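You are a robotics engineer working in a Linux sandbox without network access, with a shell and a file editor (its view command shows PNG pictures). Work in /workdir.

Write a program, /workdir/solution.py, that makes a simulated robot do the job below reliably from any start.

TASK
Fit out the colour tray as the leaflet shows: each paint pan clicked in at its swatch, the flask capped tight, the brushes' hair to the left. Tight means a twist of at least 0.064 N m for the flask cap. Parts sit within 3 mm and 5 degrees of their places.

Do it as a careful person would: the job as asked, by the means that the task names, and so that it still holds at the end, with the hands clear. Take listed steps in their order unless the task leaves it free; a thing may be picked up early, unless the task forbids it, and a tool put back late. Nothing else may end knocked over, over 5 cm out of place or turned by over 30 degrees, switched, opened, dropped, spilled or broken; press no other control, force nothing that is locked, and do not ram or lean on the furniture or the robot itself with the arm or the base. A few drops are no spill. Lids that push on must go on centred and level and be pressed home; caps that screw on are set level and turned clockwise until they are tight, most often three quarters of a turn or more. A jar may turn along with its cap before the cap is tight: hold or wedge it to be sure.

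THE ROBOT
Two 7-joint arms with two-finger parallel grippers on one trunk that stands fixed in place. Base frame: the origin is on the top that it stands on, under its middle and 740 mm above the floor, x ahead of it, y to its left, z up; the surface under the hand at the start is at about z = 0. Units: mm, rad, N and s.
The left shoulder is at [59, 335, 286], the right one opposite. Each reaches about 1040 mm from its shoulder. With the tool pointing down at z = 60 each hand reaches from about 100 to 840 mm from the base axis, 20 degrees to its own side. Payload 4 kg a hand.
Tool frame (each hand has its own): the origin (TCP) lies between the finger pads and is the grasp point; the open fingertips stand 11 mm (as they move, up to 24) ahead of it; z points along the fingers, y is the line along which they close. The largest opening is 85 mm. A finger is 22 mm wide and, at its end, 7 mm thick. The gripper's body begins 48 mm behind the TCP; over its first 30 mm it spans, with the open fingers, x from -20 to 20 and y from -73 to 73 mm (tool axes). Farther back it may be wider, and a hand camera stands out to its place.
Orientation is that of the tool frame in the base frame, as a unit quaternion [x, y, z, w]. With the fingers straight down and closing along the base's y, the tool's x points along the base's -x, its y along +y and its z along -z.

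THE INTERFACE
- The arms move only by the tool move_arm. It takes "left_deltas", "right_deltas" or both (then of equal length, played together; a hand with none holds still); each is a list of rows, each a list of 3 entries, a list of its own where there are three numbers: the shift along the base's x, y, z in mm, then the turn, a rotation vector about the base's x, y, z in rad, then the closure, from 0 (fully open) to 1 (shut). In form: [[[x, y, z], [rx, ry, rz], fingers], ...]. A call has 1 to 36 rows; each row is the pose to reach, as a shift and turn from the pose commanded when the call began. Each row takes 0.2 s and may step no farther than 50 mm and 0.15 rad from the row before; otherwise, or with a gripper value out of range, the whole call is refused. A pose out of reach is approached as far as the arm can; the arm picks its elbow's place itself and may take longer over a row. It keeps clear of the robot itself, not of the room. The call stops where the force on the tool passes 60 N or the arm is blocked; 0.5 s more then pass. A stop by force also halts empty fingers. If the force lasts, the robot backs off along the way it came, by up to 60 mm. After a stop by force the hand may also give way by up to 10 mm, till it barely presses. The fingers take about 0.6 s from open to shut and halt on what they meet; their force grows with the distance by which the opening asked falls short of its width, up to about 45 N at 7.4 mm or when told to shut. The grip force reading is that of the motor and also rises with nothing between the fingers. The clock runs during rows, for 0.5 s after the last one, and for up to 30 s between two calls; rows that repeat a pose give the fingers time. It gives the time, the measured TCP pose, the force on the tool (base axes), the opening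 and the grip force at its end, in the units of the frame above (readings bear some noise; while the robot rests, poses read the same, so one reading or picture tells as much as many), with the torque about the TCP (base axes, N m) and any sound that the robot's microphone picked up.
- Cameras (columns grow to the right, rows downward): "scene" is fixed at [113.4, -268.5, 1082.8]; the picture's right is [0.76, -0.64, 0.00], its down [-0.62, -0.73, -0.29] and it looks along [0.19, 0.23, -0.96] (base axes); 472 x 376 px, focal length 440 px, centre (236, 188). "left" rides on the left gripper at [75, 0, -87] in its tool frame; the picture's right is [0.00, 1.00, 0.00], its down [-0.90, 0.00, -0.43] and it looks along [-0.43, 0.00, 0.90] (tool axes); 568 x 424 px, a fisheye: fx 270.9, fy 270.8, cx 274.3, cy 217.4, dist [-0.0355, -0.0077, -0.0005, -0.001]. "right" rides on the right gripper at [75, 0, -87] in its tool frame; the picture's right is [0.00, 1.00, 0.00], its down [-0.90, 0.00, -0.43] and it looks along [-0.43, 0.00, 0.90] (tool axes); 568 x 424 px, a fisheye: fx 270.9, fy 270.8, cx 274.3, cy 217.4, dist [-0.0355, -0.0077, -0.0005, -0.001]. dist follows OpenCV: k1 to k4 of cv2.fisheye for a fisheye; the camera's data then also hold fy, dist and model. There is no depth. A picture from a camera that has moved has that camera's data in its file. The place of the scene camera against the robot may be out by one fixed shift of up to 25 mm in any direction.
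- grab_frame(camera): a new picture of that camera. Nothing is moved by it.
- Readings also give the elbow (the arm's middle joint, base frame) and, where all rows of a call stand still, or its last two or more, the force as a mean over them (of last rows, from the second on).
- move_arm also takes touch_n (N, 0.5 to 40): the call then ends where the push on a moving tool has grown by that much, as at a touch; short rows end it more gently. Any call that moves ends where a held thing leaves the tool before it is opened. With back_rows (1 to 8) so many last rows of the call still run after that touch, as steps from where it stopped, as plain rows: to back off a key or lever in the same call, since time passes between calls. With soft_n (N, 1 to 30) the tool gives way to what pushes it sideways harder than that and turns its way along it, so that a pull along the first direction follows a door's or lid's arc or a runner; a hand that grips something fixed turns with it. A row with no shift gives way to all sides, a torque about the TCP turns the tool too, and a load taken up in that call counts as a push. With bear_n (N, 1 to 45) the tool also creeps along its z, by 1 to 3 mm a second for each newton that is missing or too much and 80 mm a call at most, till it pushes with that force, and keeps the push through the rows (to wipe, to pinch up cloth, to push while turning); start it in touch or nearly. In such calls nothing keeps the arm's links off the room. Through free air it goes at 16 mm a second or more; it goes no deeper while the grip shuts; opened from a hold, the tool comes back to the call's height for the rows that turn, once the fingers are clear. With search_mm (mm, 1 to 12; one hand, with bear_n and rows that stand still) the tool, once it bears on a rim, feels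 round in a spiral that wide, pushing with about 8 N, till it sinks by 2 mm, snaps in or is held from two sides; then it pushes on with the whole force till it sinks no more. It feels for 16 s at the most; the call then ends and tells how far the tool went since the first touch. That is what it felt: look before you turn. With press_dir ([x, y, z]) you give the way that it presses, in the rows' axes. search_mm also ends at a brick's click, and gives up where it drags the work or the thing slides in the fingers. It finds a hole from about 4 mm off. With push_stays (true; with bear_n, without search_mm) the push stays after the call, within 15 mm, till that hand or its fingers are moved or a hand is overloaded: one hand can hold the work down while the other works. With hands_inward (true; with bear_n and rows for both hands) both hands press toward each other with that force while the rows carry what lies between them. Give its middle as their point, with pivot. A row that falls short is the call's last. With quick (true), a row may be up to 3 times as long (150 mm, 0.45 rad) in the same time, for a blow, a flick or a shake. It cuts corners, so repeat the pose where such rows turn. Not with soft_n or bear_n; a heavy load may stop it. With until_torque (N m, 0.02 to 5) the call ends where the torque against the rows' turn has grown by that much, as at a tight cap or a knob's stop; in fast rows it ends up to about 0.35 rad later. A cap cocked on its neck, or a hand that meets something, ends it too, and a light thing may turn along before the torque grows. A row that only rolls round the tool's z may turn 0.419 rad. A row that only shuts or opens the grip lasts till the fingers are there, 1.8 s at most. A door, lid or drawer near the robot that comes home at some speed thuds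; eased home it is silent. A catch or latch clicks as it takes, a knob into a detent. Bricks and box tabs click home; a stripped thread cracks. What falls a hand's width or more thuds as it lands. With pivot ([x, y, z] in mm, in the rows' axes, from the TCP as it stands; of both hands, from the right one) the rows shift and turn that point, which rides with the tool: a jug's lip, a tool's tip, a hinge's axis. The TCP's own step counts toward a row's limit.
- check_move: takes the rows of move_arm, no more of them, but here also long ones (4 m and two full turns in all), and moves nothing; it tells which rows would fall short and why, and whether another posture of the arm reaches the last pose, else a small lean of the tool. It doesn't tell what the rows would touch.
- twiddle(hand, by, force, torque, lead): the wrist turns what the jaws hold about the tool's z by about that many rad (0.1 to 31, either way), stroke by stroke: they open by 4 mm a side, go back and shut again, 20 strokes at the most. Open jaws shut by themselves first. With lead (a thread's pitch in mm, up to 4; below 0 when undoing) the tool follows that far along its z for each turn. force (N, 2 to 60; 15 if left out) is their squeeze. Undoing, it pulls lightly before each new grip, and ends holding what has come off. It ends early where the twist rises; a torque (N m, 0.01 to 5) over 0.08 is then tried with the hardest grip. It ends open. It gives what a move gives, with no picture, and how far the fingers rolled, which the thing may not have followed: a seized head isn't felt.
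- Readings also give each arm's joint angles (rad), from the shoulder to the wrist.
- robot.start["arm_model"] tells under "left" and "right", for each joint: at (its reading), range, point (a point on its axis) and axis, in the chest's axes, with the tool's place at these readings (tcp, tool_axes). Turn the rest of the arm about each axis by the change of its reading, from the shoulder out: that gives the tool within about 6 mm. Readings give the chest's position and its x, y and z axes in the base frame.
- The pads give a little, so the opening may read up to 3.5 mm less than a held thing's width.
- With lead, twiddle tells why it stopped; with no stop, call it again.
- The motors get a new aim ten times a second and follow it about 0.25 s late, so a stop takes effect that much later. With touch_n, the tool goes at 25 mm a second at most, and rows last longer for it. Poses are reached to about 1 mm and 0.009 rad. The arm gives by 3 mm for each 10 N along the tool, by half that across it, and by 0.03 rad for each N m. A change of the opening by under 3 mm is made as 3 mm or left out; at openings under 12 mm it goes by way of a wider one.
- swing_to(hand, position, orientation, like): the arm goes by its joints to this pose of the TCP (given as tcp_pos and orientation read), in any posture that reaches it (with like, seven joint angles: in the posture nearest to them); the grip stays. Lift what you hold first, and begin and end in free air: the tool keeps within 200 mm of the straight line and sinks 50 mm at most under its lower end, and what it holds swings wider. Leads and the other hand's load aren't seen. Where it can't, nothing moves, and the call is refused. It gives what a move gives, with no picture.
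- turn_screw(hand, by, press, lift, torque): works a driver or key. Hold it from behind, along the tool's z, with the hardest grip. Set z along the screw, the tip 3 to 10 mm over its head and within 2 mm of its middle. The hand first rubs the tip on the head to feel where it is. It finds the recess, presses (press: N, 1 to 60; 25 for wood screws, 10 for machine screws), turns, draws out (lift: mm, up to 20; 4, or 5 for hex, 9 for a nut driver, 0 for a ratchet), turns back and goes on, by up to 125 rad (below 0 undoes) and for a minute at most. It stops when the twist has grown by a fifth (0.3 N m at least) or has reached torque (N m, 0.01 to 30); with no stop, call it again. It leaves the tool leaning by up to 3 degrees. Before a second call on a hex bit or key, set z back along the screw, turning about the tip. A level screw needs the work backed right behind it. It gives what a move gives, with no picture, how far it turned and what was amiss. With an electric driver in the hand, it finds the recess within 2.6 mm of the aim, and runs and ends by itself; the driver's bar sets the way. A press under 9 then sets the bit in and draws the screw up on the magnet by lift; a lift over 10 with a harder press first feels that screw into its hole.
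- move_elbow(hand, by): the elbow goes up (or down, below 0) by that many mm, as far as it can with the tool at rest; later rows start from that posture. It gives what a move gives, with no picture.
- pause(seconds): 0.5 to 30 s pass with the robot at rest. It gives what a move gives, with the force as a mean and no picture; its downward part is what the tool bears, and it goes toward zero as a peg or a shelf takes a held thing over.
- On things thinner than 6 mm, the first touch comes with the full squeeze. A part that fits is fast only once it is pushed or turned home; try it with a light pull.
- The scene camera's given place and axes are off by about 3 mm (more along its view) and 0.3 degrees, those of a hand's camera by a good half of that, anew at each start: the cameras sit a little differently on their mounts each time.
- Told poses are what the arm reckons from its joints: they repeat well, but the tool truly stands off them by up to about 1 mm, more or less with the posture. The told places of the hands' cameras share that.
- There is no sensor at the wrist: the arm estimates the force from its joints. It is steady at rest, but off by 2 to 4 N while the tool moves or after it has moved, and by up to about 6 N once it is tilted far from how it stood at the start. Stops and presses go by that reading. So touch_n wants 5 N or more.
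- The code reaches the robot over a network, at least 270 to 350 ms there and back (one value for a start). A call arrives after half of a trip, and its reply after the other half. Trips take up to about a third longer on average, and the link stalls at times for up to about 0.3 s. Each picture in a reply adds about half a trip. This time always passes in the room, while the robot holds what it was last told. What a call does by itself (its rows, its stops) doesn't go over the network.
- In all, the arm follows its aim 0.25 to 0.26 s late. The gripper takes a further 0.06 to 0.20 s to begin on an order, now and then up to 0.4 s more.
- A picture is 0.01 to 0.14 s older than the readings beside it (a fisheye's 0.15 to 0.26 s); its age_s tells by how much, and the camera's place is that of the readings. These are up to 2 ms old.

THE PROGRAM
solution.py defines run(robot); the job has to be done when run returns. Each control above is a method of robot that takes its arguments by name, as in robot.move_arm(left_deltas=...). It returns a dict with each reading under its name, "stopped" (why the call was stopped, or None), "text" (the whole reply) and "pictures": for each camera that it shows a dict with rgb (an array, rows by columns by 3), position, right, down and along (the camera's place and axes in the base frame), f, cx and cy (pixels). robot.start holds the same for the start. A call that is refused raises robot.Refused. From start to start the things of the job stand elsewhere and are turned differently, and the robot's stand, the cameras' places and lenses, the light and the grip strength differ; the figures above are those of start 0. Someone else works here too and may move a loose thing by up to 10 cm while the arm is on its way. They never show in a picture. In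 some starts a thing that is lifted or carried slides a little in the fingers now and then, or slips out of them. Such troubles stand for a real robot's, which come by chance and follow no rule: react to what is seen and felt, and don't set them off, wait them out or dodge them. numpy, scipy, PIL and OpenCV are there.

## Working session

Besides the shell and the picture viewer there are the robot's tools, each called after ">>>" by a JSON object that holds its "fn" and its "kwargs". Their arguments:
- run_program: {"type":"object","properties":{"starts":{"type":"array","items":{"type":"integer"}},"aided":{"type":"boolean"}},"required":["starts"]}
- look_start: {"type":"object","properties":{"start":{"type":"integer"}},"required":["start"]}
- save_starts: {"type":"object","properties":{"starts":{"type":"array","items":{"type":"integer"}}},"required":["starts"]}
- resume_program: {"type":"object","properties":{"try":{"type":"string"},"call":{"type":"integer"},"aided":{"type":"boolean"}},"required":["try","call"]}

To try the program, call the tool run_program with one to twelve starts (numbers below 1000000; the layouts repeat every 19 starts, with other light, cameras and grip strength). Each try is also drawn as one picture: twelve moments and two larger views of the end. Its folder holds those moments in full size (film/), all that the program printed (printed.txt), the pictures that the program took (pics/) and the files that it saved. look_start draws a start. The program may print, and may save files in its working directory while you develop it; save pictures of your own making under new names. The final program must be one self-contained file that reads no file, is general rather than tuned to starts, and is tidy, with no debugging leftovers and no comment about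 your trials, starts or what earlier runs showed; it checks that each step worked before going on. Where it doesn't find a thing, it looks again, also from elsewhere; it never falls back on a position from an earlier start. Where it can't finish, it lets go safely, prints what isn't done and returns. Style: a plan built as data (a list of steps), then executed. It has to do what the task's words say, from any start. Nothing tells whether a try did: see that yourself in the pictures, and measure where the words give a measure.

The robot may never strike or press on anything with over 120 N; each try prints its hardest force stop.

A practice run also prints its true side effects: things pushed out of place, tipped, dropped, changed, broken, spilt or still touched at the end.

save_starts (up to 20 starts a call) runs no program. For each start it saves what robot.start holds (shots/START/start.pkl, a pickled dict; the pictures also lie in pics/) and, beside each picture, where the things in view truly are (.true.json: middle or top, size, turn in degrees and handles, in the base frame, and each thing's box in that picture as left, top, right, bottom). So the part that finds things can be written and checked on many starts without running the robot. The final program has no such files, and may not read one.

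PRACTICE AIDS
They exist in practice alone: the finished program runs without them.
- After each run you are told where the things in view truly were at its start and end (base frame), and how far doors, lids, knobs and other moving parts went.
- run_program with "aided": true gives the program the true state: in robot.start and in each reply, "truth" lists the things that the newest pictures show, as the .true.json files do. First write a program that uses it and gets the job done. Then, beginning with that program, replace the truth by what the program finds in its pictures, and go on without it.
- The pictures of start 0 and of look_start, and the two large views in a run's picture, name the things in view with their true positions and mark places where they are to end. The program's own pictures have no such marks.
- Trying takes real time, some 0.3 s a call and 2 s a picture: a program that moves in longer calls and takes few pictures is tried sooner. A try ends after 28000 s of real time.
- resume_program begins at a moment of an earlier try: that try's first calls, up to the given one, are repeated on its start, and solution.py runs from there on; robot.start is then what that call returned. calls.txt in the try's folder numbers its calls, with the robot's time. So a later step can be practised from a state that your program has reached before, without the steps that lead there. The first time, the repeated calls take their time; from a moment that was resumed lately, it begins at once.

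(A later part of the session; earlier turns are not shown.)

>>> {"fn": "run_program", "kwargs": {"starts": [22,29], "aided": true}}

```text
start 22: the program ran to its end; ended at 7664 s after 3885 calls; force stops 0; side effects: pressed on wallx- with the arm or base; picture: runs/021_start22/film.png
truly, at the start (base frame, mm): colour tray middle [345.0, -6.0, 17.0], turned -88.0 degrees; square water flask middle [153.0, -156.0, 26.0], turned -47.0 degrees; brass dipper cup middle [221.0, -234.0, 14.0], turned 10.0 degrees; brass dipper cup middle [286.0, -332.0, 14.0], turned -87.0 degrees; putty eraser middle [373.0, -293.0, 8.0], turned 9.0 degrees; china mixing tile middle [473.0, -245.0, 8.0], turned 165.0 degrees; red pocket brush middle [519.0, 20.0, 16.0], turned -90.0 degrees; blue pocket brush middle [482.0, 20.0, 16.0], turned -90.0 degrees; yellow paint pan middle [295.0, 318.0, 6.0], turned -99.0 degrees; orange paint pan middle [198.0, 339.0, 6.0], turned 58.0 degrees; red paint pan middle [383.0, 250.0, 6.0], turned -89.0 degrees; pink paint pan middle [263.0, 223.0, 6.0], turned -78.0 degrees; purple paint pan middle [495.0, 340.0, 6.0], turned 29.0 degrees; blue paint pan middle [111.0, 128.0, 6.0], turned -113.0 degrees; teal paint pan middle [183.0, 257.0, 6.0], turned 162.0 degrees; green paint pan middle [456.0, 285.0, 6.0], turned -171.0 degrees
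truly, at the end (base frame, mm): colour tray middle [342.0, -8.0, 17.0], turned -88.0 degrees; square water flask middle [153.0, -156.0, 26.0], turned -47.0 degrees; brass dipper cup middle [555.0, -226.0, 14.0], turned -94.0 degrees; brass dipper cup middle [407.0, -127.0, 28.0], turned -41.0 degrees; putty eraser middle [347.0, -70.0, 22.0], turned 92.0 degrees; china mixing tile middle [286.0, -105.0, 22.0], turned -88.0 degrees; red pocket brush middle [519.0, 20.0, 16.0], turned -90.0 degrees; blue pocket brush middle [482.0, 20.0, 16.0], turned -90.0 degrees; yellow paint pan middle [295.0, 318.0, 6.0], turned -99.0 degrees; orange paint pan middle [198.0, 339.0, 6.0], turned 58.0 degrees; red paint pan middle [383.0, 250.0, 6.0], turned -89.0 degrees; pink paint pan middle [263.0, 223.0, 6.0], turned -78.0 degrees; purple paint pan middle [495.0, 340.0, 6.0], turned 29.0 degrees; blue paint pan middle [111.0, 128.0, 6.0], turned -113.0 degrees; teal paint pan middle [183.0, 257.0, 6.0], turned 162.0 degrees; green paint pan middle [456.0, 285.0, 6.0], turned -171.0 degrees
own
teal pan: the fingers did not close on it
teal pan: the fingers did not close on it
teal pan: no hand can take it
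teal pan: no hand can take it
teal pan: no hand can take it
teal pan: the fingers met something on the way down
teal pan: no hand can take it
teal pan: the fingers met something on the way down
teal pan: the fingers met something on the way down
green pan: no hand can take it
green pan: no hand can take it
green pan: no hand can take it
green pan: no hand can take it
green pan: no hand can take it
green pan: no hand can take it
green pan: no hand can take it
green pan: no hand can take it
green pan: no hand can take it
green pan: no hand can take it
green pan: no hand can take it
green pan: no hand can take it
buff pan: test drop
buff pan: the fingers did not close on it
umber pan: no hand can take it
umber pan: no hand can take it
umber pan: no hand can take it
umber pan: no hand can take it
umber pan: the right hand did not arrive
umber pan: no hand can take it
umber pan: the right hand did not arrive
umber pan: no hand can take it
umber pan: the fingers did not close on it
umber pan: no hand can take it
umber pan: the fingers met something on the way down
umber pan: no hand can take it
black pan: no hand can take it
black pan: no hand can take it
black pan: no hand can take it
black pan: no hand can take it
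black pan: no hand can take it
black pan: no hand can take it
black pan: no hand can take it
black pan: no hand can take it
black pan: no hand can take it
black pan: no hand can take it
black pan: no hand can take it
black pan: no hand can take it
eraser: test drop
mixing tile: test drop
back cup: it could not be seated
front cup: test drop
front cup: it is not where it was seen
front cup: the right hand did not arrive
Stopped: row 4 steps farther than a row can; nothing moved
Not done: yellow pan (it was not found)
Not done: orange pan (it was not found)
Not done: red pan (it was not found)
Not done: pink pan (the fingers did not close on it)
Not done: purple pan (it was not found)
Not done: blue pan (no hand can take it)
Not done: teal pan (the fingers met something on the way down)
Not done: green pan (no hand can take it)
Not done: buff pan (the fingers did not close on it)
Not done: umber pan (no hand can take it)
Not done: black pan (no hand can take it)
Not done: front cup (the right hand did not arrive)
Not done: flask (not begun)
Not done: flask cap (not begun)
Not done: red brush (not begun)
Not done: blue brush (not begun)

start 29: the program ran to its end; ended at 2045 s after 1272 calls; force stops 0; side effects: frame leaflet was pushed out of place; picture: runs/021_start29/film.png
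truly, at the start (base frame, mm): colour tray middle [331.0, -150.0, 17.0], turned -92.0 degrees; square water flask middle [93.0, -142.0, 26.0], turned -162.0 degrees; brass dipper cup middle [490.0, -345.0, 14.0], turned 55.0 degrees; brass dipper cup middle [196.0, -432.0, 14.0], turned -60.0 degrees; putty eraser middle [341.0, -448.0, 8.0], turned 22.0 degrees; china mixing tile middle [533.0, -457.0, 8.0], turned -47.0 degrees; red pocket brush middle [510.0, -119.0, 16.0], turned -91.0 degrees; blue pocket brush middle [473.0, -118.0, 16.0], turned -91.0 degrees; yellow paint pan middle [260.0, 41.0, 6.0], turned -103.0 degrees; orange paint pan middle [190.0, 214.0, 6.0], turned 167.0 degrees; red paint pan middle [506.0, -12.0, 6.0], turned -116.0 degrees; pink paint pan middle [335.0, 142.0, 6.0], turned 78.0 degrees; purple paint pan middle [520.0, 92.0, 6.0], turned -88.0 degrees; blue paint pan middle [97.0, 16.0, 6.0], turned 157.0 degrees; teal paint pan middle [240.0, 177.0, 6.0], turned -31.0 degrees; green paint pan middle [449.0, 159.0, 6.0], turned -98.0 degrees
truly, at the end (base frame, mm): colour tray middle [322.0, -151.0, 17.0], turned -88.0 degrees; square water flask middle [384.0, -211.0, 40.0], turned -180.0 degrees; brass dipper cup middle [329.0, -272.0, 28.0], turned -33.0 degrees; brass dipper cup middle [386.0, -271.0, 28.0], turned 9.0 degrees; putty eraser middle [327.0, -213.0, 22.0], turned 92.0 degrees; china mixing tile middle [266.0, -247.0, 22.0], turned 92.0 degrees; red pocket brush middle [271.0, -99.0, 29.0], turned -88.0 degrees; blue pocket brush middle [241.0, -98.0, 29.0], turned -88.0 degrees; yellow paint pan middle [373.0, -17.0, 20.0], turned -89.0 degrees; orange paint pan middle [374.0, -46.0, 20.0], turned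 92.0 degrees; red paint pan middle [375.0, -75.0, 20.0], turned -88.0 degrees; pink paint pan middle [376.0, -104.0, 20.0], turned 92.0 degrees; purple paint pan middle [377.0, -133.0, 20.0], turned -88.0 degrees; blue paint pan middle [378.0, -162.0, 20.0], turned -88.0 degrees; teal paint pan middle [319.0, -19.0, 20.0], turned -88.0 degrees; green paint pan middle [320.0, -48.0, 20.0], turned -88.0 degrees
orange pan: test drop
orange pan: the fingers did not close on it
orange pan: it is not where it was seen
blue pan: test drop
grey pan: test drop
mixing tile: the fingers did not close on it
mixing tile: the fingers met something on the way down
mixing tile: the fingers met something on the way down
mixing tile: the fingers did not close on it
back cup: test drop
flask: test drop
flask cap: test drop
blue brush: test drop
grey pan: the fingers met something on the way down
Not done: grey pan (the fingers met something on the way down)
```

```bash
cd /workdir && cut -c1-260 runs/021_start22/log.txt | head -60
```

```text
#1 2.4 l move_elbow0 {'hand': 'left', 'by': 150} [491.9 231.2 294. ] [0. 0.] w 85.1 F [-1.1 -0.3  0.1] Mz -0.1  ['left hand out of reach, approached as far as the arm can: row 1'] q [ -8  22 -31  84  11  76 156]
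#3 5.0 l 7  [370.3 330.  519.7] [25.  -0.1] w 85.1 F [ 0.3 -0.1  0.8] Mz 0.0   q [-22   3 -24  63   1 112 153]
#5 8.0 r 9  [ 296.  -372.1  240.1] [-45.2   0.2] w 85.1 F [-1.2  1.3 -0.6] Mz 0.0   q [ -5  -4   4 124   0  60 144]
#6 pic right [('colour t', [345.0, -6.0, 17.0], -88.0, 0)]
#8 11.1 r 6  [ 297.3 -371.4  240.1] [-79.9 -10. ] w 85.1 F [-1.4 -0.9 -0.2] Mz 0.16   q [ -4  -5  -6 126  10  58  92]
#9 pic right [('colour t', [345.0, -6.0, 17.0], -88.0, 0)]
#11 14.7 r 9  [ 288.7 -136.9  190. ] [-29.9  25. ] w 85.1 F [ 0.  -0.7  0.5] Mz 0.0   q [  4  19 -19 113 -15  62 134]
#12 pic right [('colour t', [345.0, -6.0, 17.0], -88.0, 0)]
   tray True share 0.98 seen 0.76 dz 0.3
#14 18.6 r 6  [ 253.5 -100.   190.1] [-55.2  -0.3] w 85.1 F [-0.6 -2.1  0.3] Mz -0.06   q [ 49   8   0 121   0  49  74]
#15 pic right [('colour t', [345.0, -6.0, 17.0], -88.0, 0)]
   tray True share 0.98 seen 0.93 dz -0.2
#17 23.6 r 15  [ 355.7 -278.6  239.9] [-170.1   10.4] w 85.1 F [-2.6 -2.  -0.5] Mz -0.09   q [ 27  -4  17 124   1  48  -1]
#18 pic right [('colour t', [345.0, -6.0, 17.0], -88.0, 0)]
   tray True share 0.90 seen 0.97 dz 0.1
#20 27.1 r 7  [ 368.8 -330.   520. ] [-179.5   -0.1] w 85.1 F [ 0.  -2.4 -2.1] Mz -0.07   q [ 20   2  22  64   0 113   2]
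#22 29.9 l 8  [295.8 371.6 240. ] [45.1  0. ] w 85.1 F [1.1 0.1 1.1] Mz 0.03   q [-28  -4 -16 123  -1  60 147]
#23 pic left [('colour t', [345.0, -6.0, 17.0], -88.0, 0)]
#25 33.0 l 6  [297.  372.4 240.3] [80.1 -9.9] w 85.1 F [-0.3 -0.5 -1.1] Mz 0.13   q [-26  -5 -25 125   8  58  96]
#26 pic left [('colour t', [345.0, -6.0, 17.0], -88.0, 0)]
#28 36.6 l 9  [289.3 136.  189.9] [29.9 24.8] w 85.1 F [-0.2  0.2  0.9] Mz 0.08   q [-12  24 -43 113  -5  60 122]
#29 pic left [('colour t', [345.0, -6.0, 17.0], -88.0, 0)]
   tray True share 0.64 seen 0.69 dz -1.4
#30 40.6 l move_elbow0 {'hand': 'left', 'by': 150} [289.4 136.5 189.9] [30.  24.9] w 85.1 F [ 0.7  0.3 -0.8] Mz 0.03  ['left hand out of reach, approached as far as the arm can: row 1'] q [ 14  19  -7 114 -19  64 139]
#32 43.2 l 6  [253.2 100.3 189.9] [55.  -0.1] w 85.1 F [-0.3  0.  -0.4] Mz 0.07   q [ 60   8  11 122  -2  49  77]
#33 pic left [('colour t', [345.0, -6.0, 17.0], -88.0, 0)]
   tray False share 0.52 seen 0.89 dz -1.7
#35 49.4 l 15  [355.6 278.  240.1] [-190.    10.2] w 85.1 F [-0.4 -0.2 -2.1] Mz 0.12   q [ 39  -4  27 124   2  49  -3]
#36 pic left [('colour t', [345.0, -6.0, 17.0], -88.0, 0)]
   tray False share 0.56 seen 0.97 dz -0.7
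#38 55.9 l 18  [448.4 296.4 240. ] [30.1  5.1] w 85.1 F [-1.5  0.  -1. ] Mz -0.05   q [ 21  18  25  98 -11  69 157]
#39 pic left [('colour t', [345.0, -6.0, 17.0], -88.0, 0)]
   tray False share 0.54 seen 0.68 dz -2.6
#41 59.6 l 5  [305.7 286.1 190.4] [24.8 24.8] w 85.1 F [-0.5  0.2 -0.2] Mz 0.11   q [ 16  19  23 114 -15  72 170]
#42 pic left [('colour t', [345.0, -6.0, 17.0], -88.0, 0)]
   tray True share 0.68 seen 0.92 dz -1.2
#44 64.3 l 9  [148.4  85.9 189.1] [-35.   25.1] w 85.1 F [-1.2  0.5 -0.4] Mz -0.09   q [ 54  19  -4 112  -9  70 160]
#45 pic left [('colour t', [345.0, -6.0, 17.0], -88.0, 0)]
   tray False None
#47 68.6 l 7  [383.1  60.1 240.8] [-4.8  0.2] w 85.1 F [-0.9  2.5 -0.9] Mz -0.06   q [ 47  19  10  96  -3  65 148]
#48 pic left [('colour t', [345.0, -6.0, 17.0], -88.0, 0)]
   tray False share 0.58 seen 1.00 dz -1.0
#50 73.2 l 9  [100.7  94.  200. ] [24.7 -0.5] w 85.1 F [-0.4 -0.1 -0.8] Mz 0.01   q [ 75   0  -4 129   0  51  74]
#51 pic left [('colour t', [345.0, -6.0, 17.0], -88.0, 0)]
   tray False None
#52 check left hand would fall short: row 23, 24, 25, 26, 27, 28, 29, 30, 31 (row 23: joint 6, 7 at its end (1 is at the shoulder); short by 4.0 mm and 0.75 rad; another posture of the arm reaches the last pose
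#53 check left hand would fall short: row 23, 24, 25, 26, 27, 28, 29, 30, 31 (row 23: joint 6, 7 at its end (1 is at the shoulder); short by 4.0 mm and 0.75 rad; another posture of the arm reaches the last pose
   vias [array([239., -81., 200., 106.,  -1.])]
#54 check left hand would fall short: row 24, 25, 26, 27, 28, 29, 30, 31, 32 (row 24: joint 6, 7 at its end (1 is at the shoulder); short by 4.0 mm and 0.75 rad; another posture of the arm reaches the last pose
   vias [array([334.,  -9., 200., 279.,  10.])]
#55 check left hand would fall short: row 23, 24, 25, 26, 27, 28, 29, 30, 31, 32 (row 23: joint 6, 7 at its end (1 is at the shoulder); short by 4.0 mm and 0.75 rad; another posture of the arm reaches the last 
   vias [array([240., -81., 200., 106.,  -1.])]
#56 check left hand would fall short: row 24, 25, 26, 27, 28, 29, 30, 31, 32 (row 24: joint 6, 7 at its end (1 is at the shoulder); short by 4.0 mm and 0.75 rad; another posture of the arm reaches the last pose
#58 81.3 l 10  [299.8 330.1 199.6] [-269.6  -14.9] w 85.1 F [-3.   0.1 -1.6] Mz -0.08   q [ 40   2  23 129  16  54  62]
#59 pic left [('colour t', [345.0, -6.0, 17.0], -88.0, 0)]
#61 84.5 l 7  [437.  192.4 219.7] [-230.2    9.8] w 85.1 F [-1.   0.3 -0.3] Mz 0.04   q [ 35  13  24 110 -14  50  46]
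#62 pic left [('colour t', [345.0, -6.0, 17.0], -88.0, 0)]
   tray False None
   things red pan 382,252 q74/8; pink pa 565,-50 q69/6; teal pa 185,260 q69/8; green p 455,287 q79/7; umber p 482,222 q67/5; black p 331,262 q74/9; eraser 372,-293 q108/5; mixing  472,-244 q108/5; back cu 284,-330 q106/4; front c 220,-235 q59/2?; flask 152,-15
   mounts [array([-1.1,  0.8,  0.5, -2.8,  1.6, -1.8]), array([0., 0., 0., 0., 0., 0.])] [345.9  -5.8   0. ] -87.8
```

View /workdir/runs/021_start22/film.png

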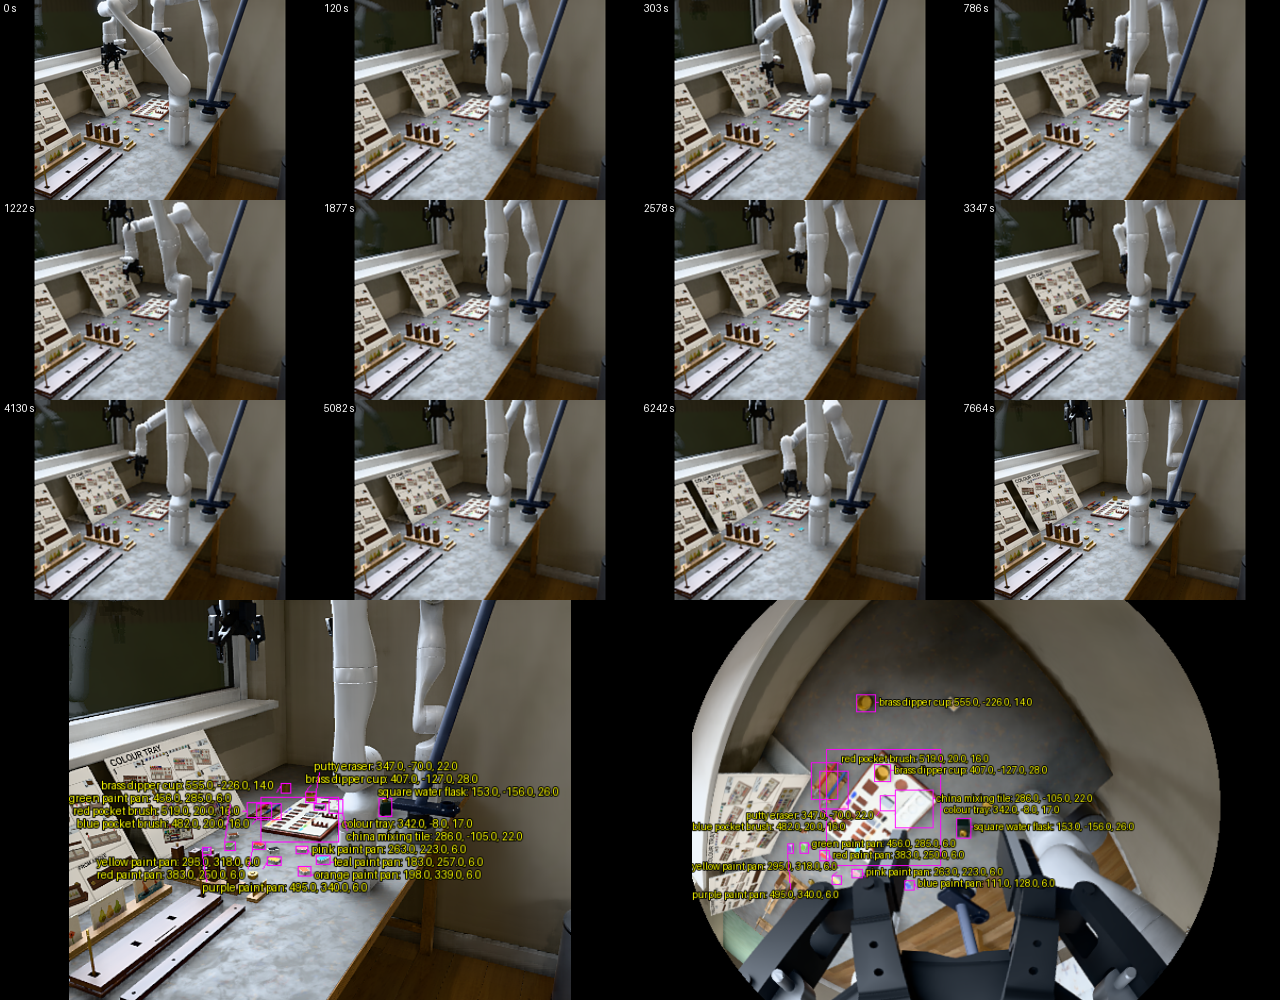

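```bash
cd /workdir && cat src/a_head.py src/b_model.py src/c_view.py; ls runs/021_start22/pics | head -30
```

```text
"""Fits out the colour tray: pans, eraser, tile, cups, flask, cap and brushes, in the leaflet's order.

Units are mm, rad, N and s. The tray's own axes are X to the leaflet's right and Y to its back.
"""
import contextlib
import functools
import itertools
import math
import re
from dataclasses import dataclass, field, replace

import cv2
import numpy as np
from scipy.optimize import linear_sum_assignment
from scipy.spatial.transform import Rotation as Rot

DEG = math.pi / 180
UP = np.array([0.0, 0.0, 1.0])


def unit(angle):
    return np.array([math.cos(angle), math.sin(angle), 0.0])


def about_z(angle):
    return Rot.from_rotvec(angle * UP)


def wrap(angle, period=2 * math.pi):
    return (angle + period / 2) % period - period / 2


def heading(vector):
    return math.atan2(vector[1], vector[0])


def apart(a, b):
    """Distance as seen from above."""
    return math.hypot(a[0] - b[0], a[1] - b[1])


@dataclass
class Pose:
    place: np.ndarray
    turn: Rot

    @staticmethod
    def flat(x, y, z, yaw):
        return Pose(np.array([x, y, z], float), about_z(yaw))

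    @property
    def yaw(self):
        return heading(self.turn.apply([1.0, 0, 0]))

    def at(self, points):
        return self.place + self.turn.apply(np.array(points, float))

    def inverse(self):
        return Pose(-self.turn.inv().apply(self.place), self.turn.inv())

    def __mul__(self, other):
        return Pose(self.at(other.place), self.turn * other.turn)

    def moved(self, shift=(0, 0, 0), spin=(0, 0, 0)):
        return Pose(self.place + np.array(shift, float), Rot.from_rotvec(spin) * self.turn)


def raised(pose, height):
    return pose.moved(max(0.0, height - pose.place[2]) * UP)


# ---------------------------------------------------------------- the kit

TRAY = (316, 194)
PLATE, FLOOR = 19.0, 14.0    # heights of the tray's white plate and of its wells' floors
RAIL_TOP, NOTCH = 34.0, 25.0
RACK = 11.5                  # the height at which the brushes are laid out
RAILS = (-90, -12)
EITHER, BRIGHT, DARK, WARM = range(4)    # an outline's inside against its outside
OUTWARD = np.array([(0, 0, 0), (-1, -1, -1), (1, 1, 1), (-1, 0, 1)])    # how red, green and blue then change
NEAR, FAR = 1, -1            # an edge counts only where both of its faces are turned to the camera, or just one


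def edge(point, outward, inside=EITHER, half=0, other=UP):
    """A point of an edge between two faces, with their normals."""
    return (*point, *outward, inside, half, *other)


def outline(z, size, inside=EITHER, half=0, middle=(0, 0), spacing=3.0):
    """Edges along a level circle (one size) or rectangle (two)."""
    if len(size) == 1:
        angles = np.linspace(0, 2 * math.pi, int(math.pi * size[0] / spacing), endpoint=False)
        places = [(angle, size[0] / 2, 0) for angle in angles]
    else:
        places = [(k * math.pi / 2, size[k % 2] / 2, t) for k, length in enumerate(np.tile(size[::-1], 2) - 4)
                  for t in np.linspace(-length / 2, length / 2, max(2, int(length / spacing) + 1))]
    return np.array([edge((*middle, z) + depth * unit(angle) + t * unit(angle + math.pi / 2), unit(angle), inside, half)
                     for angle, depth, t in places])


def barrel(stations):
    """The silhouette of a brass part that lies on its side, from rows of place along x, radius and axis height."""
    def radial(angle):
        return np.roll(unit(angle), 1)

    rows = []
    for angle in np.radians(range(0, 360, 15)):
        for k, (x, radius, height) in enumerate(stations):
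            point = (x, 0, height) + radius * radial(angle)
            if k in (0, len(stations) - 1):
                rows.append(edge(point, (np.sign(x), 0, 0), WARM, FAR, radial(angle)))
            else:
                rows.append(edge(point, radial(angle - 7.5 * DEG), WARM, FAR, radial(angle + 7.5 * DEG)))
    return np.array(rows)


def patch(z, size, middle=(0, 0)):
    """Points spread over a level rectangle."""
    x, y = np.meshgrid(np.linspace(-0.5, 0.5, 7) * size[0], np.linspace(-0.5, 0.5, 7) * size[1])
    return np.stack([x.ravel() + middle[0], y.ravel() + middle[1], np.full(x.size, z)], 1)


def brush_edges():
    """The handle's sides and end, and both ends of the ferrule; the hair points along -x."""
    sides = [edge((x, 4.5 * side, 4.5), (0, side, 0)) for x in range(-22, 48, 4) for side in (-1, 1)]
    ends = [edge((x, y, z), (way, 0, 0), inside) for y in np.linspace(-1.5, 1.5, 6)
            for x, z, way, inside in ((-53.2, 7.5, -1, BRIGHT), (-25, 8.5, 1, BRIGHT), (75, 5, 1, EITHER))]
    return np.array(sides + ends, float)


@dataclass(eq=False)
class Kind:
    """A sort of part, in one way of resting on the table. Its own origin is the middle of its foot."""
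    name: str
    size: tuple          # seen from above: a diameter, or lengths along its x and y
    height: float        # of the top that is seen from above
    symmetry: int        # how many turns about z leave it the same
    edges: np.ndarray
    face: np.ndarray     # points that show its colour
    tips: float          # how far over its foot the fingertips end when it is gripped
    well: tuple = ()
    warm: np.ndarray = None          # points that are brass or brown
    warmth: float = 0.3              # their saturation, at least
    brightness: tuple = (0.2, 9)     # of the face, against the table
    saturation: float = 1.0          # at most
    mottle: float = 1.0              # at most
    turned: 'Kind' = None            # if it has tipped over: what it becomes when its x is turned upward

    @property
    def round(self):
        return len(self.size) == 1

    @property
    def radius(self):
        return np.linalg.norm(self.size) / 2

    @property
    def top(self):
        return self.edges[:, 2].max()

    def halo(self):
        """Points all round it, a little way off."""
        return outline(self.height, tuple(length + 22 for length in self.size), spacing=5)[:, :3]


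PAN = Kind('pan', (19, 30), 11, 2,
           np.vstack([outline(11, (16.5, 27.5), DARK, spacing=2), outline(11, (19.2, 30.2), BRIGHT, spacing=2)]),
           patch(11, (10, 17)), 7.0, (19.8, 30.8), mottle=0.15)
ERASER = Kind('eraser', (22, 34), 16, 2, outline(15.7, (22, 34), spacing=2), patch(16, (13, 22)), 7.5, (23.2, 35.2),
              brightness=(1.3, 2.6), saturation=0.25, mottle=0.05)
TILE = Kind('tile', (100, 48), 15, 2, outline(14.7, (100, 48), BRIGHT), patch(15, (80, 36)), 7.0, (101.3, 49.1),
            brightness=(1.5, 9), saturation=0.2)
CUP = Kind('cup', (37.5,), 28, 12,
           np.vstack([outline(27.3, (37.2,), WARM, FAR, spacing=2), outline(28, (37.2,), BRIGHT, NEAR, spacing=2),
                      outline(0.5, (32,), WARM, NEAR, spacing=2)]),
           patch(28, (22, 22)), 12.0, (33.1,), warm=patch(28, (22, 22)))
FLASK = Kind('flask', (34, 34), 42, 4,
             np.vstack([outline(41.5, (33.7, 33.7), EITHER, FAR), outline(52, (18,), BRIGHT, spacing=2),
                        outline(0.5, (33.7, 33.7), DARK, NEAR)]),
             outline(42, (27, 27), spacing=2)[:, :3], 18.0, (35.2, 35.2),
             warm=patch(52, (11, 11)), brightness=(0, 1.5), saturation=0.5)
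CAP = Kind('cap', (25.5,), 13, 12,
           np.vstack([outline(12.7, (25.3,), spacing=2), outline(0.3, (25.5,), DARK, NEAR)]),
           patch(13, (14, 14)), 3.0, warm=patch(13, (14, 14)), mottle=0.085)
BRUSH = Kind('brush', (150, 9), 9, 1, brush_edges(), patch(5, (70, 5), (15, 0)), 0.5,
             warm=patch(5, (6, 1), (-58, 0)), warmth=0.1)


def tipped(turned, size, height, symmetry=1, edges=None, **changes):
    """A part that has tipped over. One that lies on its side has its top toward +x."""
    edges = outline(height - 0.3, size, spacing=2) if edges is None else edges
    face = patch(height, (0.55 * size[0], 0.55 * size[-1]))
    brass = face if turned.warm is not None else None
    return replace(turned, **{**dict(size=size, height=height, symmetry=symmetry, edges=edges, face=face, warm=brass,
                                     tips=max(3.0, height / 2 - 6), turned=turned), **changes})


WHITE = dict(brightness=(1.5, 9), saturation=0.18)
PAN_SIDE = tipped(PAN, (11, 30), 19, **WHITE)
CUP_SIDE = tipped(CUP, (28, 35), 35, edges=barrel([(x, 16 + max(0, x - 7) / 2.7, 17.3 + x / 11) for x in np.linspace(-14, 14, 13)]))
CAP_SIDE = tipped(CAP, (13, 25.5), 25.5, edges=barrel([(x, 12.7, 12.7) for x in np.linspace(-6.5, 6.5, 8)]), mottle=1)
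TIPPED = [PAN_SIDE, tipped(PAN, (11, 19), 30, **WHITE), tipped(PAN_SIDE, (19, 30), 11, 2),
          tipped(ERASER, (16, 34), 22, 2), tipped(ERASER, (16, 22), 34, 2),
          CUP_SIDE, tipped(CUP_SIDE, (33,), 28, 12), CAP_SIDE, tipped(CAP_SIDE, (25.5,), 13, 12),
          tipped(FLASK, (42, 34), 34, warm=patch(25, (3, 8), (28, 0)))]

# Hue (degrees), saturation and brightness against the grey table.
PAINTS = {
    'yellow': (51, 0.46, 1.62), 'orange': (23, 0.52, 1.57), 'red': (2, 0.68, 1.66), 'pink': (338, 0.30, 1.54),
    'purple': (270, 0.60, 1.54), 'blue': (229, 0.59, 1.47), 'teal': (185, 0.61, 1.43), 'green': (100, 0.61, 1.31),
    'buff': (39, 0.27, 1.55), 'umber': (18, 0.54, 1.05), 'grey': (217, 0.12, 1.27), 'black': (225, 0.11, 0.49)}

PAN_WELLS = [(-132 + 29 * k, y) for y in (55, 1) for k in range(6)]
SWATCHES = [(x, 83.4 if y > 30 else -22.4) for x, y in PAN_WELLS]
WELLS = {**{well: PAN for well in PAN_WELLS},
         (62, 2): ERASER, (94, -60): TILE, (122, 60): CUP, (122, 2): CUP, (62, 60): FLASK}


def tray_edges(filled):
    parts = [outline(PLATE, (306.4, 184.3), BRIGHT, spacing=7)]
    parts += [outline(PLATE, kind.well, DARK, middle=well, spacing=6)
              for well, kind in WELLS.items() if well not in filled]
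    parts += [outline(PLATE, (21.8, 9.8), DARK, middle=swatch, spacing=8) for swatch in SWATCHES]
    return np.vstack(parts)


# ---------------------------------------------------------------- pictures and edge fits

class View:
    """A hand camera's picture, with its lens and the part of it that the gripper leaves free."""

    def __init__(self, picture, opening, mount):
        self.picture = picture
        self.image = cv2.GaussianBlur(picture['rgb'].astype(np.float32), (0, 0), 0.6)
        self.focal, self.centre = np.array([[picture['f'], picture['fy']], [picture['cx'], picture['cy']]])
        self.gap, self.flank = 1.93 * (opening / 2 - 2), 2.6 * (opening / 2 + 22)
        self.set_mount(mount)

    def grey(self):
        """The colour of the table, which is the commonest of the dull colours in the picture."""
        colours = self.image[4:240:4, 100:460:4].reshape(-1, 3)
        dull = (np.ptp(colours, axis=1) < 0.4 * colours.max(1)) & (colours.min(1) > 40) & (colours.max(1) < 215)
        return np.median(colours[dull] if dull.any() else colours, 0) + 1

    def set_mount(self, mount):
        """Corrects the told camera by a shift (mm) and a turn (mrad) in its own axes."""
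        told = np.array([self.picture[key] for key in ('right', 'down', 'along')], float)
        self.place = np.array(self.picture['position'], float) + mount[:3] @ told
        self.axes = Rot.from_rotvec(mount[3:] / 1000).as_matrix().T @ told

    def pixels(self, points):
        q = (points - self.place) @ self.axes.T
        across = np.hypot(q[..., 0], q[..., 1]) + 1e-9
        angle = np.minimum(np.arctan2(across, q[..., 2]), 1.3)
        bent = angle * np.polyval([*self.picture['dist'][::-1], 1], angle * angle)
        return self.centre + self.focal * q[..., :2] * (bent / across)[..., None]

    def shows(self, pixels):
        side, row = np.abs(pixels[..., 0] - self.centre[0]), pixels[..., 1]
        inside = (row > 3) & (np.hypot(side, row - self.centre[1]) < 266)
        return inside & ((row < 240) | ((side < self.gap) & (row < 330)) | ((side > self.flank) & (row < 290)))

    def covers(self, points):
        """Whether these points show, and from near enough."""
        return np.linalg.norm(points.mean(0) - self.place) < 480 and self.shows(self.pixels(points)).mean() > 0.95

    def sample(self, pixels):
        pixels = pixels.astype(np.float32)
        return cv2.remap(self.image, pixels[..., 0], pixels[..., 1], cv2.INTER_LINEAR)

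    def colours(self, points):
        """The colours at those of the points that show."""
        pixels = self.pixels(points)
        pixels = pixels[self.shows(pixels)]
        return self.sample(pixels[None])[0] if len(pixels) else np.zeros((0, 3))

    def from_above(self, middle, half, z, step):
        """The plane at height z as a square picture (columns along x, rows along y), and where it is valid."""
        ticks = np.arange(-half, half + step / 2, step)
        x, y = np.meshgrid(middle[0] + ticks, middle[1] + ticks)
        points = np.dstack([x, y, np.full_like(x, z)])
        pixels = self.pixels(points)
        return self.sample(pixels), self.shows(pixels), points


SLIDE = np.eye(6)[[0, 1, 5]] * [[1], [1], [DEG]]
SLIDE_AND_RISE = np.vstack([SLIDE, np.eye(6)[2]])


@dataclass
class Fit:
    pose: Pose
    share: float = 0.0
    seen: float = 0.0
    matches: tuple = ()


def clearest(fits):
    return max(filter(None, fits), key=lambda fit: fit.share, default=None)


def robust_step(slopes, misses, stiffness):
    """The step that best takes up the misses, little swayed by outliers and held back by a prior."""
    step = np.zeros(slopes.shape[1])
    for scale in (1.5, 0.8, 0.5, 0.5):
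        weighted = slopes.T / (1 + ((misses - slopes @ step) / scale) ** 2)
        step = np.linalg.solve(weighted @ slopes + np.diag(stiffness), weighted @ misses)
    return step


def fit_edges(view, edges, pose, reach, freedoms=SLIDE):
    """Lays a model's edges on the picture's. Each freedom is a shift and a turn; the first ones are searched."""
    for stage in range(3):
        points, outward, other = pose.at(edges[:, :3]), pose.turn.apply(edges[:, 3:6]), pose.turn.apply(edges[:, 8:])
        pixels = view.pixels(points)
        wanted = edges[:, 7] * ((view.place - points) * outward).sum(1) * ((view.place - points) * other).sum(1) >= 0
        used = wanted & view.shows(pixels)
        if used.sum() < 8:
            return Fit(pose)
        points, outward, pixels, model = points[used], outward[used], pixels[used], edges[used]
        along = view.pixels(points + np.cross(other[used], outward)) - pixels
        normal = along[:, ::-1] * [1, -1] / np.linalg.norm(along, axis=1)[:, None]
        normal *= np.sign(((view.pixels(points + outward) - pixels) * normal).sum(1))[:, None]
        slopes = np.stack([((view.pixels(points + f[:3] + np.cross(f[3:], points - pose.place)) - pixels)
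                            * normal).sum(1) for f in freedoms], 1)
        searched = slopes[:, :len(reach)]
        span = int(2 * (np.abs(searched) @ reach).max()) + 2 if stage == 0 else 3
        profile = view.sample(pixels[:, None] + normal[:, None] * (np.arange(-span - 2, span + 3) / 2)[:, None])
        rise = profile[:, 4:] - profile[:, :-4]
        strength = np.linalg.norm(rise, axis=2) * ((rise * OUTWARD[model[:, 6:7].astype(int)]).sum(2) >= 0)
        rows = np.arange(len(points))
        if stage == 0:
            counts = np.clip(np.abs(searched).max(0) * reach / 1.2, 1, 12).astype(int)
            grid = np.array(list(itertools.product(*[np.linspace(-r, r, 2 * n + 1) for r, n in zip(reach, counts)])))
            index = np.rint(2 * grid @ searched.T).astype(int) + span
            gain = np.sqrt(np.minimum(strength, 150))[rows, index].mean(1)
            step = np.zeros(len(freedoms))
            step[:len(reach)] = grid[np.argmax(gain * (1 - 0.03 * ((grid / reach) ** 2).sum(1)))]
        else:
            peak = np.clip(strength.argmax(1), 1, 2 * span - 1)
            before, top, after = (strength[rows, peak + k] for k in (-1, 0, 1))
            misses = (peak - span + np.clip((before - after) / (2 * (before - 2 * top + after) - 1e-6), -1, 1)) / 2
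            good = (top > 14) & (top >= before) & (top >= after)
            step = robust_step(slopes[good], misses[good], np.full(len(freedoms), 0.3))
            good &= np.abs(misses - slopes @ step) < 0.9
        pose = pose.moved(*np.split(step @ freedoms, 2))
    matches = model[good, :3], (pixels + normal * misses[:, None])[good], normal[good]
    return Fit(pose, good.mean(), used.sum() / wanted.sum(), matches)


000_left.json
000_left.png
000_right.json
000_right.png
000_scene.json
000_scene.png
007_right.json
007_right.png
011_right.json
011_right.png
014_right.json
014_right.png
018_right.json
018_right.png
022_right.json
022_right.png
028_left.json
028_left.png
031_left.json
031_left.png
035_left.json
035_left.png
040_left.json
040_left.png
044_left.json
044_left.png
048_left.json
048_left.png
051_left.json
051_left.png
```

```bash
cd /workdir && cat src/d_find.py; cat dev/lib.py
```

```text
# ---------------------------------------------------------------- finding things

def tray_pattern(step, filled):
    """The tray's light and dark areas as a square picture, with the even part taken out."""
    ticks = np.arange(-200, 201, step)
    x, y = np.meshgrid(ticks, ticks)

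    def box(middle, size):
        return (np.abs(x - middle[0]) < size[0] / 2) & (np.abs(y - middle[1]) < size[-1] / 2)

    pattern = 2.0 * box((0, 0), (306, 184)) - box((0, 0), TRAY)
    for well, kind in WELLS.items():
        pattern[box(well, kind.well)] = 0.3 if well in filled else -0.6
    for rail in RAILS:
        pattern[box((rail, -64), (9, 50))] = -0.6
    pattern = cv2.GaussianBlur(pattern.astype(np.float32), (0, 0), 0.8)
    return pattern - cv2.GaussianBlur(pattern, (0, 0), 20 / step)


def refit_tray(view, pose, filled):
    """The tray near a known pose, or None."""
    fit = fit_edges(view, tray_edges(filled), pose, np.array([6, 6, 2.0]), SLIDE_AND_RISE)
    return fit if fit.share > 0.5 and fit.seen > 0.2 else None


def find_tray(view, filled):
    """The tray anywhere in the picture, or None."""
    step = 4
    image, valid, points = view.from_above(view.place + 110 * view.axes[2], 440, PLATE, step)
    level = np.log(image.min(2) + 30)
    spread = [cv2.GaussianBlur(a.astype(np.float32), (0, 0), 20 / step) for a in (level * valid, valid)]
    relief = (np.clip(level - spread[0] / (spread[1] + 1e-6), -0.3, 0.3) * valid).astype(np.float32)
    pattern, peaks = tray_pattern(step, filled), []
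    for degrees in range(0, 360, 3):
        spin = cv2.getRotationMatrix2D(((len(pattern) - 1) / 2,) * 2, -degrees, 1)
        scores = cv2.filter2D(relief, -1, cv2.warpAffine(pattern, spin, pattern.shape), borderType=cv2.BORDER_CONSTANT)
        _, score, _, (column, row) = cv2.minMaxLoc(scores)
        peaks.append((score, *points[row, column, :2], degrees * DEG))
    fits = [refit_tray(view, Pose.flat(x, y, 0, yaw), filled) for _, x, y, yaw in sorted(peaks)[-4:]]
    return clearest(fits)


def calibrate(views, fits):
    """The camera's mount and the tray's pose that explain several pictures of the tray together."""
    def misses(guess):
        tray, found = Pose.flat(guess[6], guess[7], 0, guess[8] / 1000), []
        for view, fit in zip(views, fits):
            view.set_mount(guess[:6])
            points, pixels, normals = fit.matches
            found.append(((view.pixels(tray.at(points)) - pixels) * normals).sum(1))
        return np.concatenate(found)

    guess = np.array([0] * 6 + [*fits[0].pose.place[:2], 1000 * fits[0].pose.yaw], float)
    for _ in range(2):
        now = misses(guess)
        slopes = np.stack([(misses(guess + 0.01 * e) - now) / 0.01 for e in np.eye(9)], 1)
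        guess = guess + robust_step(slopes, -now, [1, 1, 1, 0.3, 0.3, 0.3, 0, 0, 0])
    return guess[:6], Pose.flat(guess[6], guess[7], 0, guess[8] / 1000)


@dataclass(eq=False)
class Sighting:
    kind: Kind
    pose: Pose
    tint: np.ndarray     # its colour, as tint_of gives it
    share: float         # of its edges that were found
    distance: float      # from the camera
    score: float = 0.9   # how well its outline stood out
    votes: list = field(default_factory=list)    # the share in each picture that should show it
    rough: bool = False  # whether it is known only well enough to be moved to a better place

    @property
    def support(self):
        return np.count_nonzero(self.votes)

    @property
    def quality(self):
        agreement = (self.support + 0.5) / (len(self.votes) + 1)
        return self.score * agreement + 0.3 * sum(self.votes) / max(self.support, 1)

    @property
    def doubtful(self):
        return (self.quality < 0.72 and self.support < 4) or (self.support < 2 and self.distance > 330)

    def overlaps(self, other):
        return apart(self.pose.place, other.pose.place) < 0.4 * (min(self.kind.size) + min(other.kind.size))

    def repeats(self, other):
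        return self.kind is other.kind and apart(self.pose.place, other.pose.place) < 7

    def boxed(self):
        """The same as an upright box round it, to be gripped low and in its middle."""
        kind = self.kind
        sag = self.pose.turn.apply(outline(0, kind.size)[:, :3])[:, 2].max()
        foot = raised(Pose.flat(*self.pose.at(kind.height / 2 * UP)[:2], self.pose.place[2] - sag, self.pose.yaw), 0)
        height, tips = self.pose.place[2] - foot.place[2] + np.array([kind.height + sag, min(kind.tips, 4)])
        size = tuple(length + 6 for length in kind.size)
        box = replace(kind, size=size, height=height, edges=outline(height, size), tips=tips, turned=None)
        return replace(self, kind=box, pose=foot, rough=True)

    def put_to_vote(self, view):
        again = sight(view, self.kind, self.pose, (4, 4, 6))
        if again and apart(again.pose.place, self.pose.place) < 5:
            self.votes.append(again.share)
        elif view.covers(self.pose.at(self.kind.edges[:, :3])):
            self.votes.append(0.0)


def hsv(colour):
    return cv2.cvtColor(np.float32([[colour]]), cv2.COLOR_RGB2HSV)[0, 0]


def tint_of(hue, saturation, brightness):
    """A colour as a point, so that like colours lie close together. Bright light washes out the vivid ones."""
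    return min(saturation, 0.55) * unit(hue * DEG) + 0.5 * math.log(min(brightness, 1.65) + 0.01) * UP


def appearance(view, kind, pose):
    """The colour of what lies at this pose, and whether it looks like a thing of this kind on the table."""
    face, around = view.colours(pose.at(kind.face)), view.colours(pose.at(kind.halo))
    if len(face) < 30 or len(around) < 10:
        return None, False
    aloft = kind is BRUSH or pose.place[2] > 0
    colour, table = np.median(face, 0), view.grey if aloft else np.median(around, 0)
    hue, saturation, brightness = hsv(colour / (table + 1))
    mottle = np.linalg.norm(face - colour, axis=1).mean() / (np.linalg.norm(colour) + 20)
    even = aloft or np.mean(np.linalg.norm(around - table, axis=1) < 0.25 * np.linalg.norm(table)) > 0.4
    likely = (even and hsv(table / view.grey)[1] < 0.2 and saturation <= kind.saturation and mottle <= kind.mottle
              and kind.brightness[0] < brightness < kind.brightness[1])
    if likely and kind.warm is not None:
        warm = view.colours(pose.at(kind.warm))
        warm_hue, warm_saturation, _ = hsv(np.median(warm, 0) / (table + 1)) if len(warm) else (0, 0, 0)
        likely = 12 < warm_hue < 55 and warm_saturation > kind.warmth
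    return tint_of(hue, saturation, 1.0 if kind is BRUSH else brightness), likely


def sight(view, kind, pose, reach=(3, 3, 6), score=0.9, proof=0.6):
    """A thing of this kind lying near this pose, or None. From near, that share of its edges is proof enough."""
    freedoms = SLIDE[:2] if kind.round else SLIDE
    fit = fit_edges(view, kind.edges, pose, np.array(reach[:len(freedoms)], float), freedoms)
    tint, likely = appearance(view, kind, fit.pose)
    distance = np.linalg.norm(view.place - fit.pose.place)
    unmistakable = distance < 210 and fit.share > proof and tint is not None
    if fit.share > 0.3 and fit.seen > 0.8 and (likely or unmistakable):
        return Sighting(kind, fit.pose, tint, fit.share, distance, score)
    return None


def sight_any_way(view, kind, place):
    """The same for a thing on the table whose turn is not known."""
    poses = [Pose.flat(*place[:2], 0, degrees * DEG) for degrees in range(0, 360 // kind.symmetry, 30)]
    reach = (0.4 * kind.radius, 0.4 * kind.radius, 15)
    one = clearest(sight(view, kind, pose, reach) for pose in poses if appearance(view, kind, pose)[1])
    return one and replace(one, score=0.9 * one.share)


def edge_vectors(image, valid):
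    """How clearly an edge runs through each pixel (up to 100), as a vector at twice the angle of its normal."""
    gx, gy = (cv2.Sobel(image, cv2.CV_32F, *order) / 8 for order in ((1, 0), (0, 1)))
    xx, yy, xy = (np.einsum('ijk,ijk->ij', a, b) for a, b in ((gx, gx), (gy, gy), (gx, gy)))
    return np.array([xx - yy, 2 * xy]) * (100 * valid / (xx + yy + 5.0 ** 2))


class EdgeGrid:
    """Edge vectors by level, row and column, sorted by their direction, for outlines to be laid on them."""
    WAYS = 18

    def __init__(self, vectors, margin):
        self.shape, self.margin = vectors.shape[1:], np.array(margin)
        self.edges = np.array([np.pad((vectors[0] * math.cos(a) + vectors[1] * math.sin(a)).astype(np.int16),
                                      np.column_stack([margin, margin]))
                               for a in np.linspace(0, 2 * math.pi, self.WAYS, endpoint=False)])

    def peaks(self, size, scale, least, tilt=0.0, allowed=True):
        """Rows of score (up to 1), cell and turn where a circle or rectangle of this size lies on the edges."""
        radius, (depth, rows, columns) = np.linalg.norm(size) / 2, self.shape
        ring, symmetry = outline(0, size, spacing=radius / 4), 4 if size[0] == size[-1] else 2
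        yaws = np.linspace(0, 2 * math.pi / symmetry, int(2 * radius / symmetry) if len(size) > 1 else 1, False)
        tilts = [np.arange(-n, n + 1) * tilt / max(n, 1) for n in (int(size[k] * tilt / 10) for k in (0, -1))]
        turns = Rot.from_euler('ZYX', list(itertools.product(yaws, *tilts)))
        points, normals = (np.einsum('tij,pj->tpi', turns.as_matrix(), ring[:, k:k + 3]) for k in (0, 3))
        cells = np.rint(points * scale).astype(int)[..., ::-1] + self.margin
        ways = np.rint(np.arctan2(normals[..., 1], normals[..., 0]) / math.pi * self.WAYS).astype(int) % self.WAYS
        handicaps = (15 * len(ring) * np.linalg.norm(turns.apply(UP)[:, :2], axis=1)).astype(np.int16)
        best = np.zeros(self.shape, np.int16)
        for handicap, *shape in zip(handicaps, ways, cells):
            parts = (self.edges[way, a:a + depth, b:b + rows, c:c + columns] for way, (a, b, c) in zip(*shape))
            best = np.maximum(best, sum(parts) - handicap)
        best *= allowed
        top = best.max(0)
        for row, column in np.argwhere((top > 100 * least * len(ring)) & (top >= cv2.dilate(top, np.ones((13, 13))))):
            cell = best[:, row, column].argmax(), row, column
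            sums = self.edges[(ways, *np.moveaxis(cells + cell, 2, 0))].sum(1) - handicaps
            yield sums.max() / (100 * len(ring)), cell, turns[sums.argmax()]


def find_parts(view, kinds, skip):
    """All things of these kinds whose outlines show on the table, but for those at places to skip."""
    step, level, found = 1.7, 11, []
    image, valid, points = view.from_above(view.place + 90 * view.axes[2], 400, level, step)
    grid = EdgeGrid(edge_vectors(image, valid)[:, None], (0, 45, 45))
    for kind in kinds:
        zoom = (view.place[2] - level) / (view.place[2] - kind.edges[0, 2])
        for score, (_, row, column), turn in grid.peaks(kind.size, min(zoom, 1.3) / step, 0.55):
            pose = Pose((view.place + (points[row, column] - view.place) / zoom) * [1, 1, 0], turn)
            if not skip(pose.place) and appearance(view, kind, pose)[1]:
                found.append(sight(view, kind, pose, score=score))
    return list(filter(None, found))


def find_fallen(views, middle, kinds, heights):
    """Things of these kinds near a place, level or tilted, that stand out over the known heights in all the views."""
    step, rise, vectors = 1.7, 3.0, []
    levels = np.arange(rise, 76, rise)[:, None, None]
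    for z in levels.ravel():
        images, valid, (points, *_) = zip(*(view.from_above(middle, 130, z, step) for view in views))
        vectors.append(sum(map(edge_vectors, images, valid)) / np.maximum(4, sum(valid)))
    known = heights(points.reshape(-1, 3)).reshape(points.shape[:2])
    grid = EdgeGrid(np.stack(vectors, 1) * (levels > known + 3), (11, 34, 34))
    for kind in kinds:
        size, top = ((100, 8), (25, 0, 5)) if kind is BRUSH else (kind.size, kind.height * UP)
        peaks = grid.peaks(size, 1 / np.array([step, step, rise]), 0.4, 24 * DEG, levels > known + kind.height - 8)
        for (score, (level, row, column), turn), way in itertools.product(peaks, (0, math.pi)):
            face = Pose(np.array([*points[row, column, :2], levels[level, 0, 0]]), turn * about_z(way))
            pose = raised(Pose(face.at(-np.array(top)), face.turn), max(known[row, column] - 3, 0.1))
            tints = [tint for tint, likely in (appearance(view, kind, pose) for view in views) if likely]
            if len(tints) > 1:
                yield Sighting(kind, pose, np.median(tints, 0), score, 0, score - 0.03 * (len(views) - len(tints)))


def find_brushes(view):
    """Red and blue handles of a brush's length that have hair at one end."""
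    step = 1.5
    image, valid, points = view.from_above(view.place + 90 * view.axes[2], 400, 16, step)
    hue, saturation, _ = cv2.split(cv2.cvtColor(image / view.grey, cv2.COLOR_RGB2HSV))
    found = []
    for wanted, tolerance in ((0, 11), (218, 20)):
        mask = valid & (np.abs(wrap(hue - wanted, 360)) < tolerance) & (saturation > 0.4)
        mask = cv2.morphologyEx(mask.astype(np.uint8), cv2.MORPH_CLOSE, np.ones((3, 3)))
        for contour in cv2.findContours(mask, cv2.RETR_EXTERNAL, cv2.CHAIN_APPROX_NONE)[0]:
            thickness, length = step * np.sort(cv2.minAreaRect(contour)[1])
            if 80 < length < 120 and thickness < 16:
                rim = points[contour[:, 0, 1], contour[:, 0, 0]]
                axis = np.linalg.svd(rim - rim.mean(0), full_matrices=False)[2][0]
                poses = [Pose.flat(*(rim.mean(0) - 24 * way)[:2], RACK, heading(way)) for way in (axis, -axis)]
                found.append(clearest(sight(view, BRUSH, pose, (3, 3, 1)) for pose in poses))
    return list(filter(None, found))


import sys,time,os; sys.path.insert(0,'/workdir')
from tools import *
for f in sorted(glob.glob('/workdir/src/[a-z]_*.py')): exec(compile(open(f).read(),f,'exec'))
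np.set_printoptions(precision=2,suppress=True,linewidth=200)
def survey(n):
    d=sorted(glob.glob(f'/workdir/runs/00[678]_start{n}'))[-1]
    ps=[p for p in sorted(glob.glob(d+'/pics/*.png')) if 'scene' not in p]
    vs=[View(loadpic(p),85,np.zeros(6)) for p in ps]
    for v,p in zip(vs,ps): v.path=p
    return vs
def truth(n): return json.load(open(f'/workdir/shots/{n}/pics/000_scene.true.json'))['things']
def calibrated(n):
    vs=survey(n); pl,yaw=pickle.load(open('/workdir/v/trays.pkl','rb'))[n]; out={}
    for side in ('left','right'):
        mine=[v for v in vs if side in v.path]; fs=[(v,refit_tray(v,Pose.flat(pl[0],pl[1],0,yaw),())) for v in mine]; fs=[(v,f) for v,f in fs if f and f.share>.85]
        m,tray=calibrate(*zip(*fs)); out[side]=(m,tray,0)
        for v in mine: v.set_mount(m)
    return vs,out
KINDS=[PAN,ERASER,TILE,CUP,FLASK,CAP]
KN={k.name:k for k in KINDS+[BRUSH]}
def sightings(n):
    rows,pl,yaw=pickle.load(open(f'/workdir/v/s{n}.pkl','rb'))
    return [Sighting(KN[k],Pose.flat(*p,y),t,q,d) for k,p,y,t,q,d in rows],Pose.flat(*pl,yaw)

def views_of(n):
    vs=survey(n); m=pickle.load(open('/workdir/v/mounts.pkl','rb'))[n]
    for v in vs: v.set_mount(m['left' if 'left' in v.path else 'right'])
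    pl,yaw=pickle.load(open('/workdir/v/trays.pkl','rb'))[n]
    return vs,Pose.flat(pl[0],pl[1],0,yaw)

import re
def run_pics(run):
    """every picture of a full run: dict(n, side, view, step, tag, thing pose, truth)"""
    d='/workdir/runs/'+run; L=open(d+'/log.txt').read().split('\n'); ps=[p for p in sorted(glob.glob(d+'/pics/*.png')) if not os.path.basename(p).startswith('000')]
    m=[l for l in L if l.startswith('   mounts')][0]; ms=[np.array(eval(x)) for x in re.findall(r'array\((\[[^]]*\])\)',m)]
    out=[]; step=None; w={'r':85,'l':85}; take=None; tray=None
    for i,l in enumerate(L):
        if l.startswith('== '): step=l[3:].split(' cpu')[0]
        if l.startswith('   take'): t=re.findall(r'-?[\d.]+',l); take=Pose.flat(*map(float,t[:3]),float(t[3])*DEG)
        g=re.match(r'#\d+ [\d.]+ ([lr]) .* w ([\d.]+) F',l)
        if g: w[g[1]]=float(g[2])
        g=re.match(r'#(\d+) pic (\w+) ?(.*)',l)
        if g:
            side=g[2]; v=View(loadpic(ps[len(out)]),w[side[0]],ms[side=='left']); v.path=ps[len(out)]
            tag='pick' if L[i+1].startswith('   sight') else 'held' if L[i+2].startswith('   held') else 'look'
            out.append(dict(run=run,n=int(g[1]),side=side,view=v,step=step,tag=tag,take=take,truth=[dict(zip(('name','centre','yaw','tilt'),t)) for t in (eval(g[3]) if g[3] else []) if 'colour' not in t[0]],next=L[i+1:i+3]))
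    return out
def kind_of(step): return next(s.kind for s in make_plan(list(PAINTS)) if s.name==step)
def crop(view,pose,kind,half=70,z=3,draw=True):
    c=view.pixels(pose.at([0,0,kind.height])); im=view.picture['rgb'][:,:,::-1]
    M=np.array([[z,0,z*(half-c[0])],[0,z,z*(half-c[1])]],float); o=cv2.warpAffine(np.ascontiguousarray(im),M,(2*half*z,2*half*z),flags=cv2.INTER_CUBIC)
    if draw:
        for p in view.pixels(pose.at(kind.edges[:,:3])): cv2.circle(o,tuple(np.rint((p-c+half)*z).astype(int)),1,(255,0,255),-1)
    return o
```

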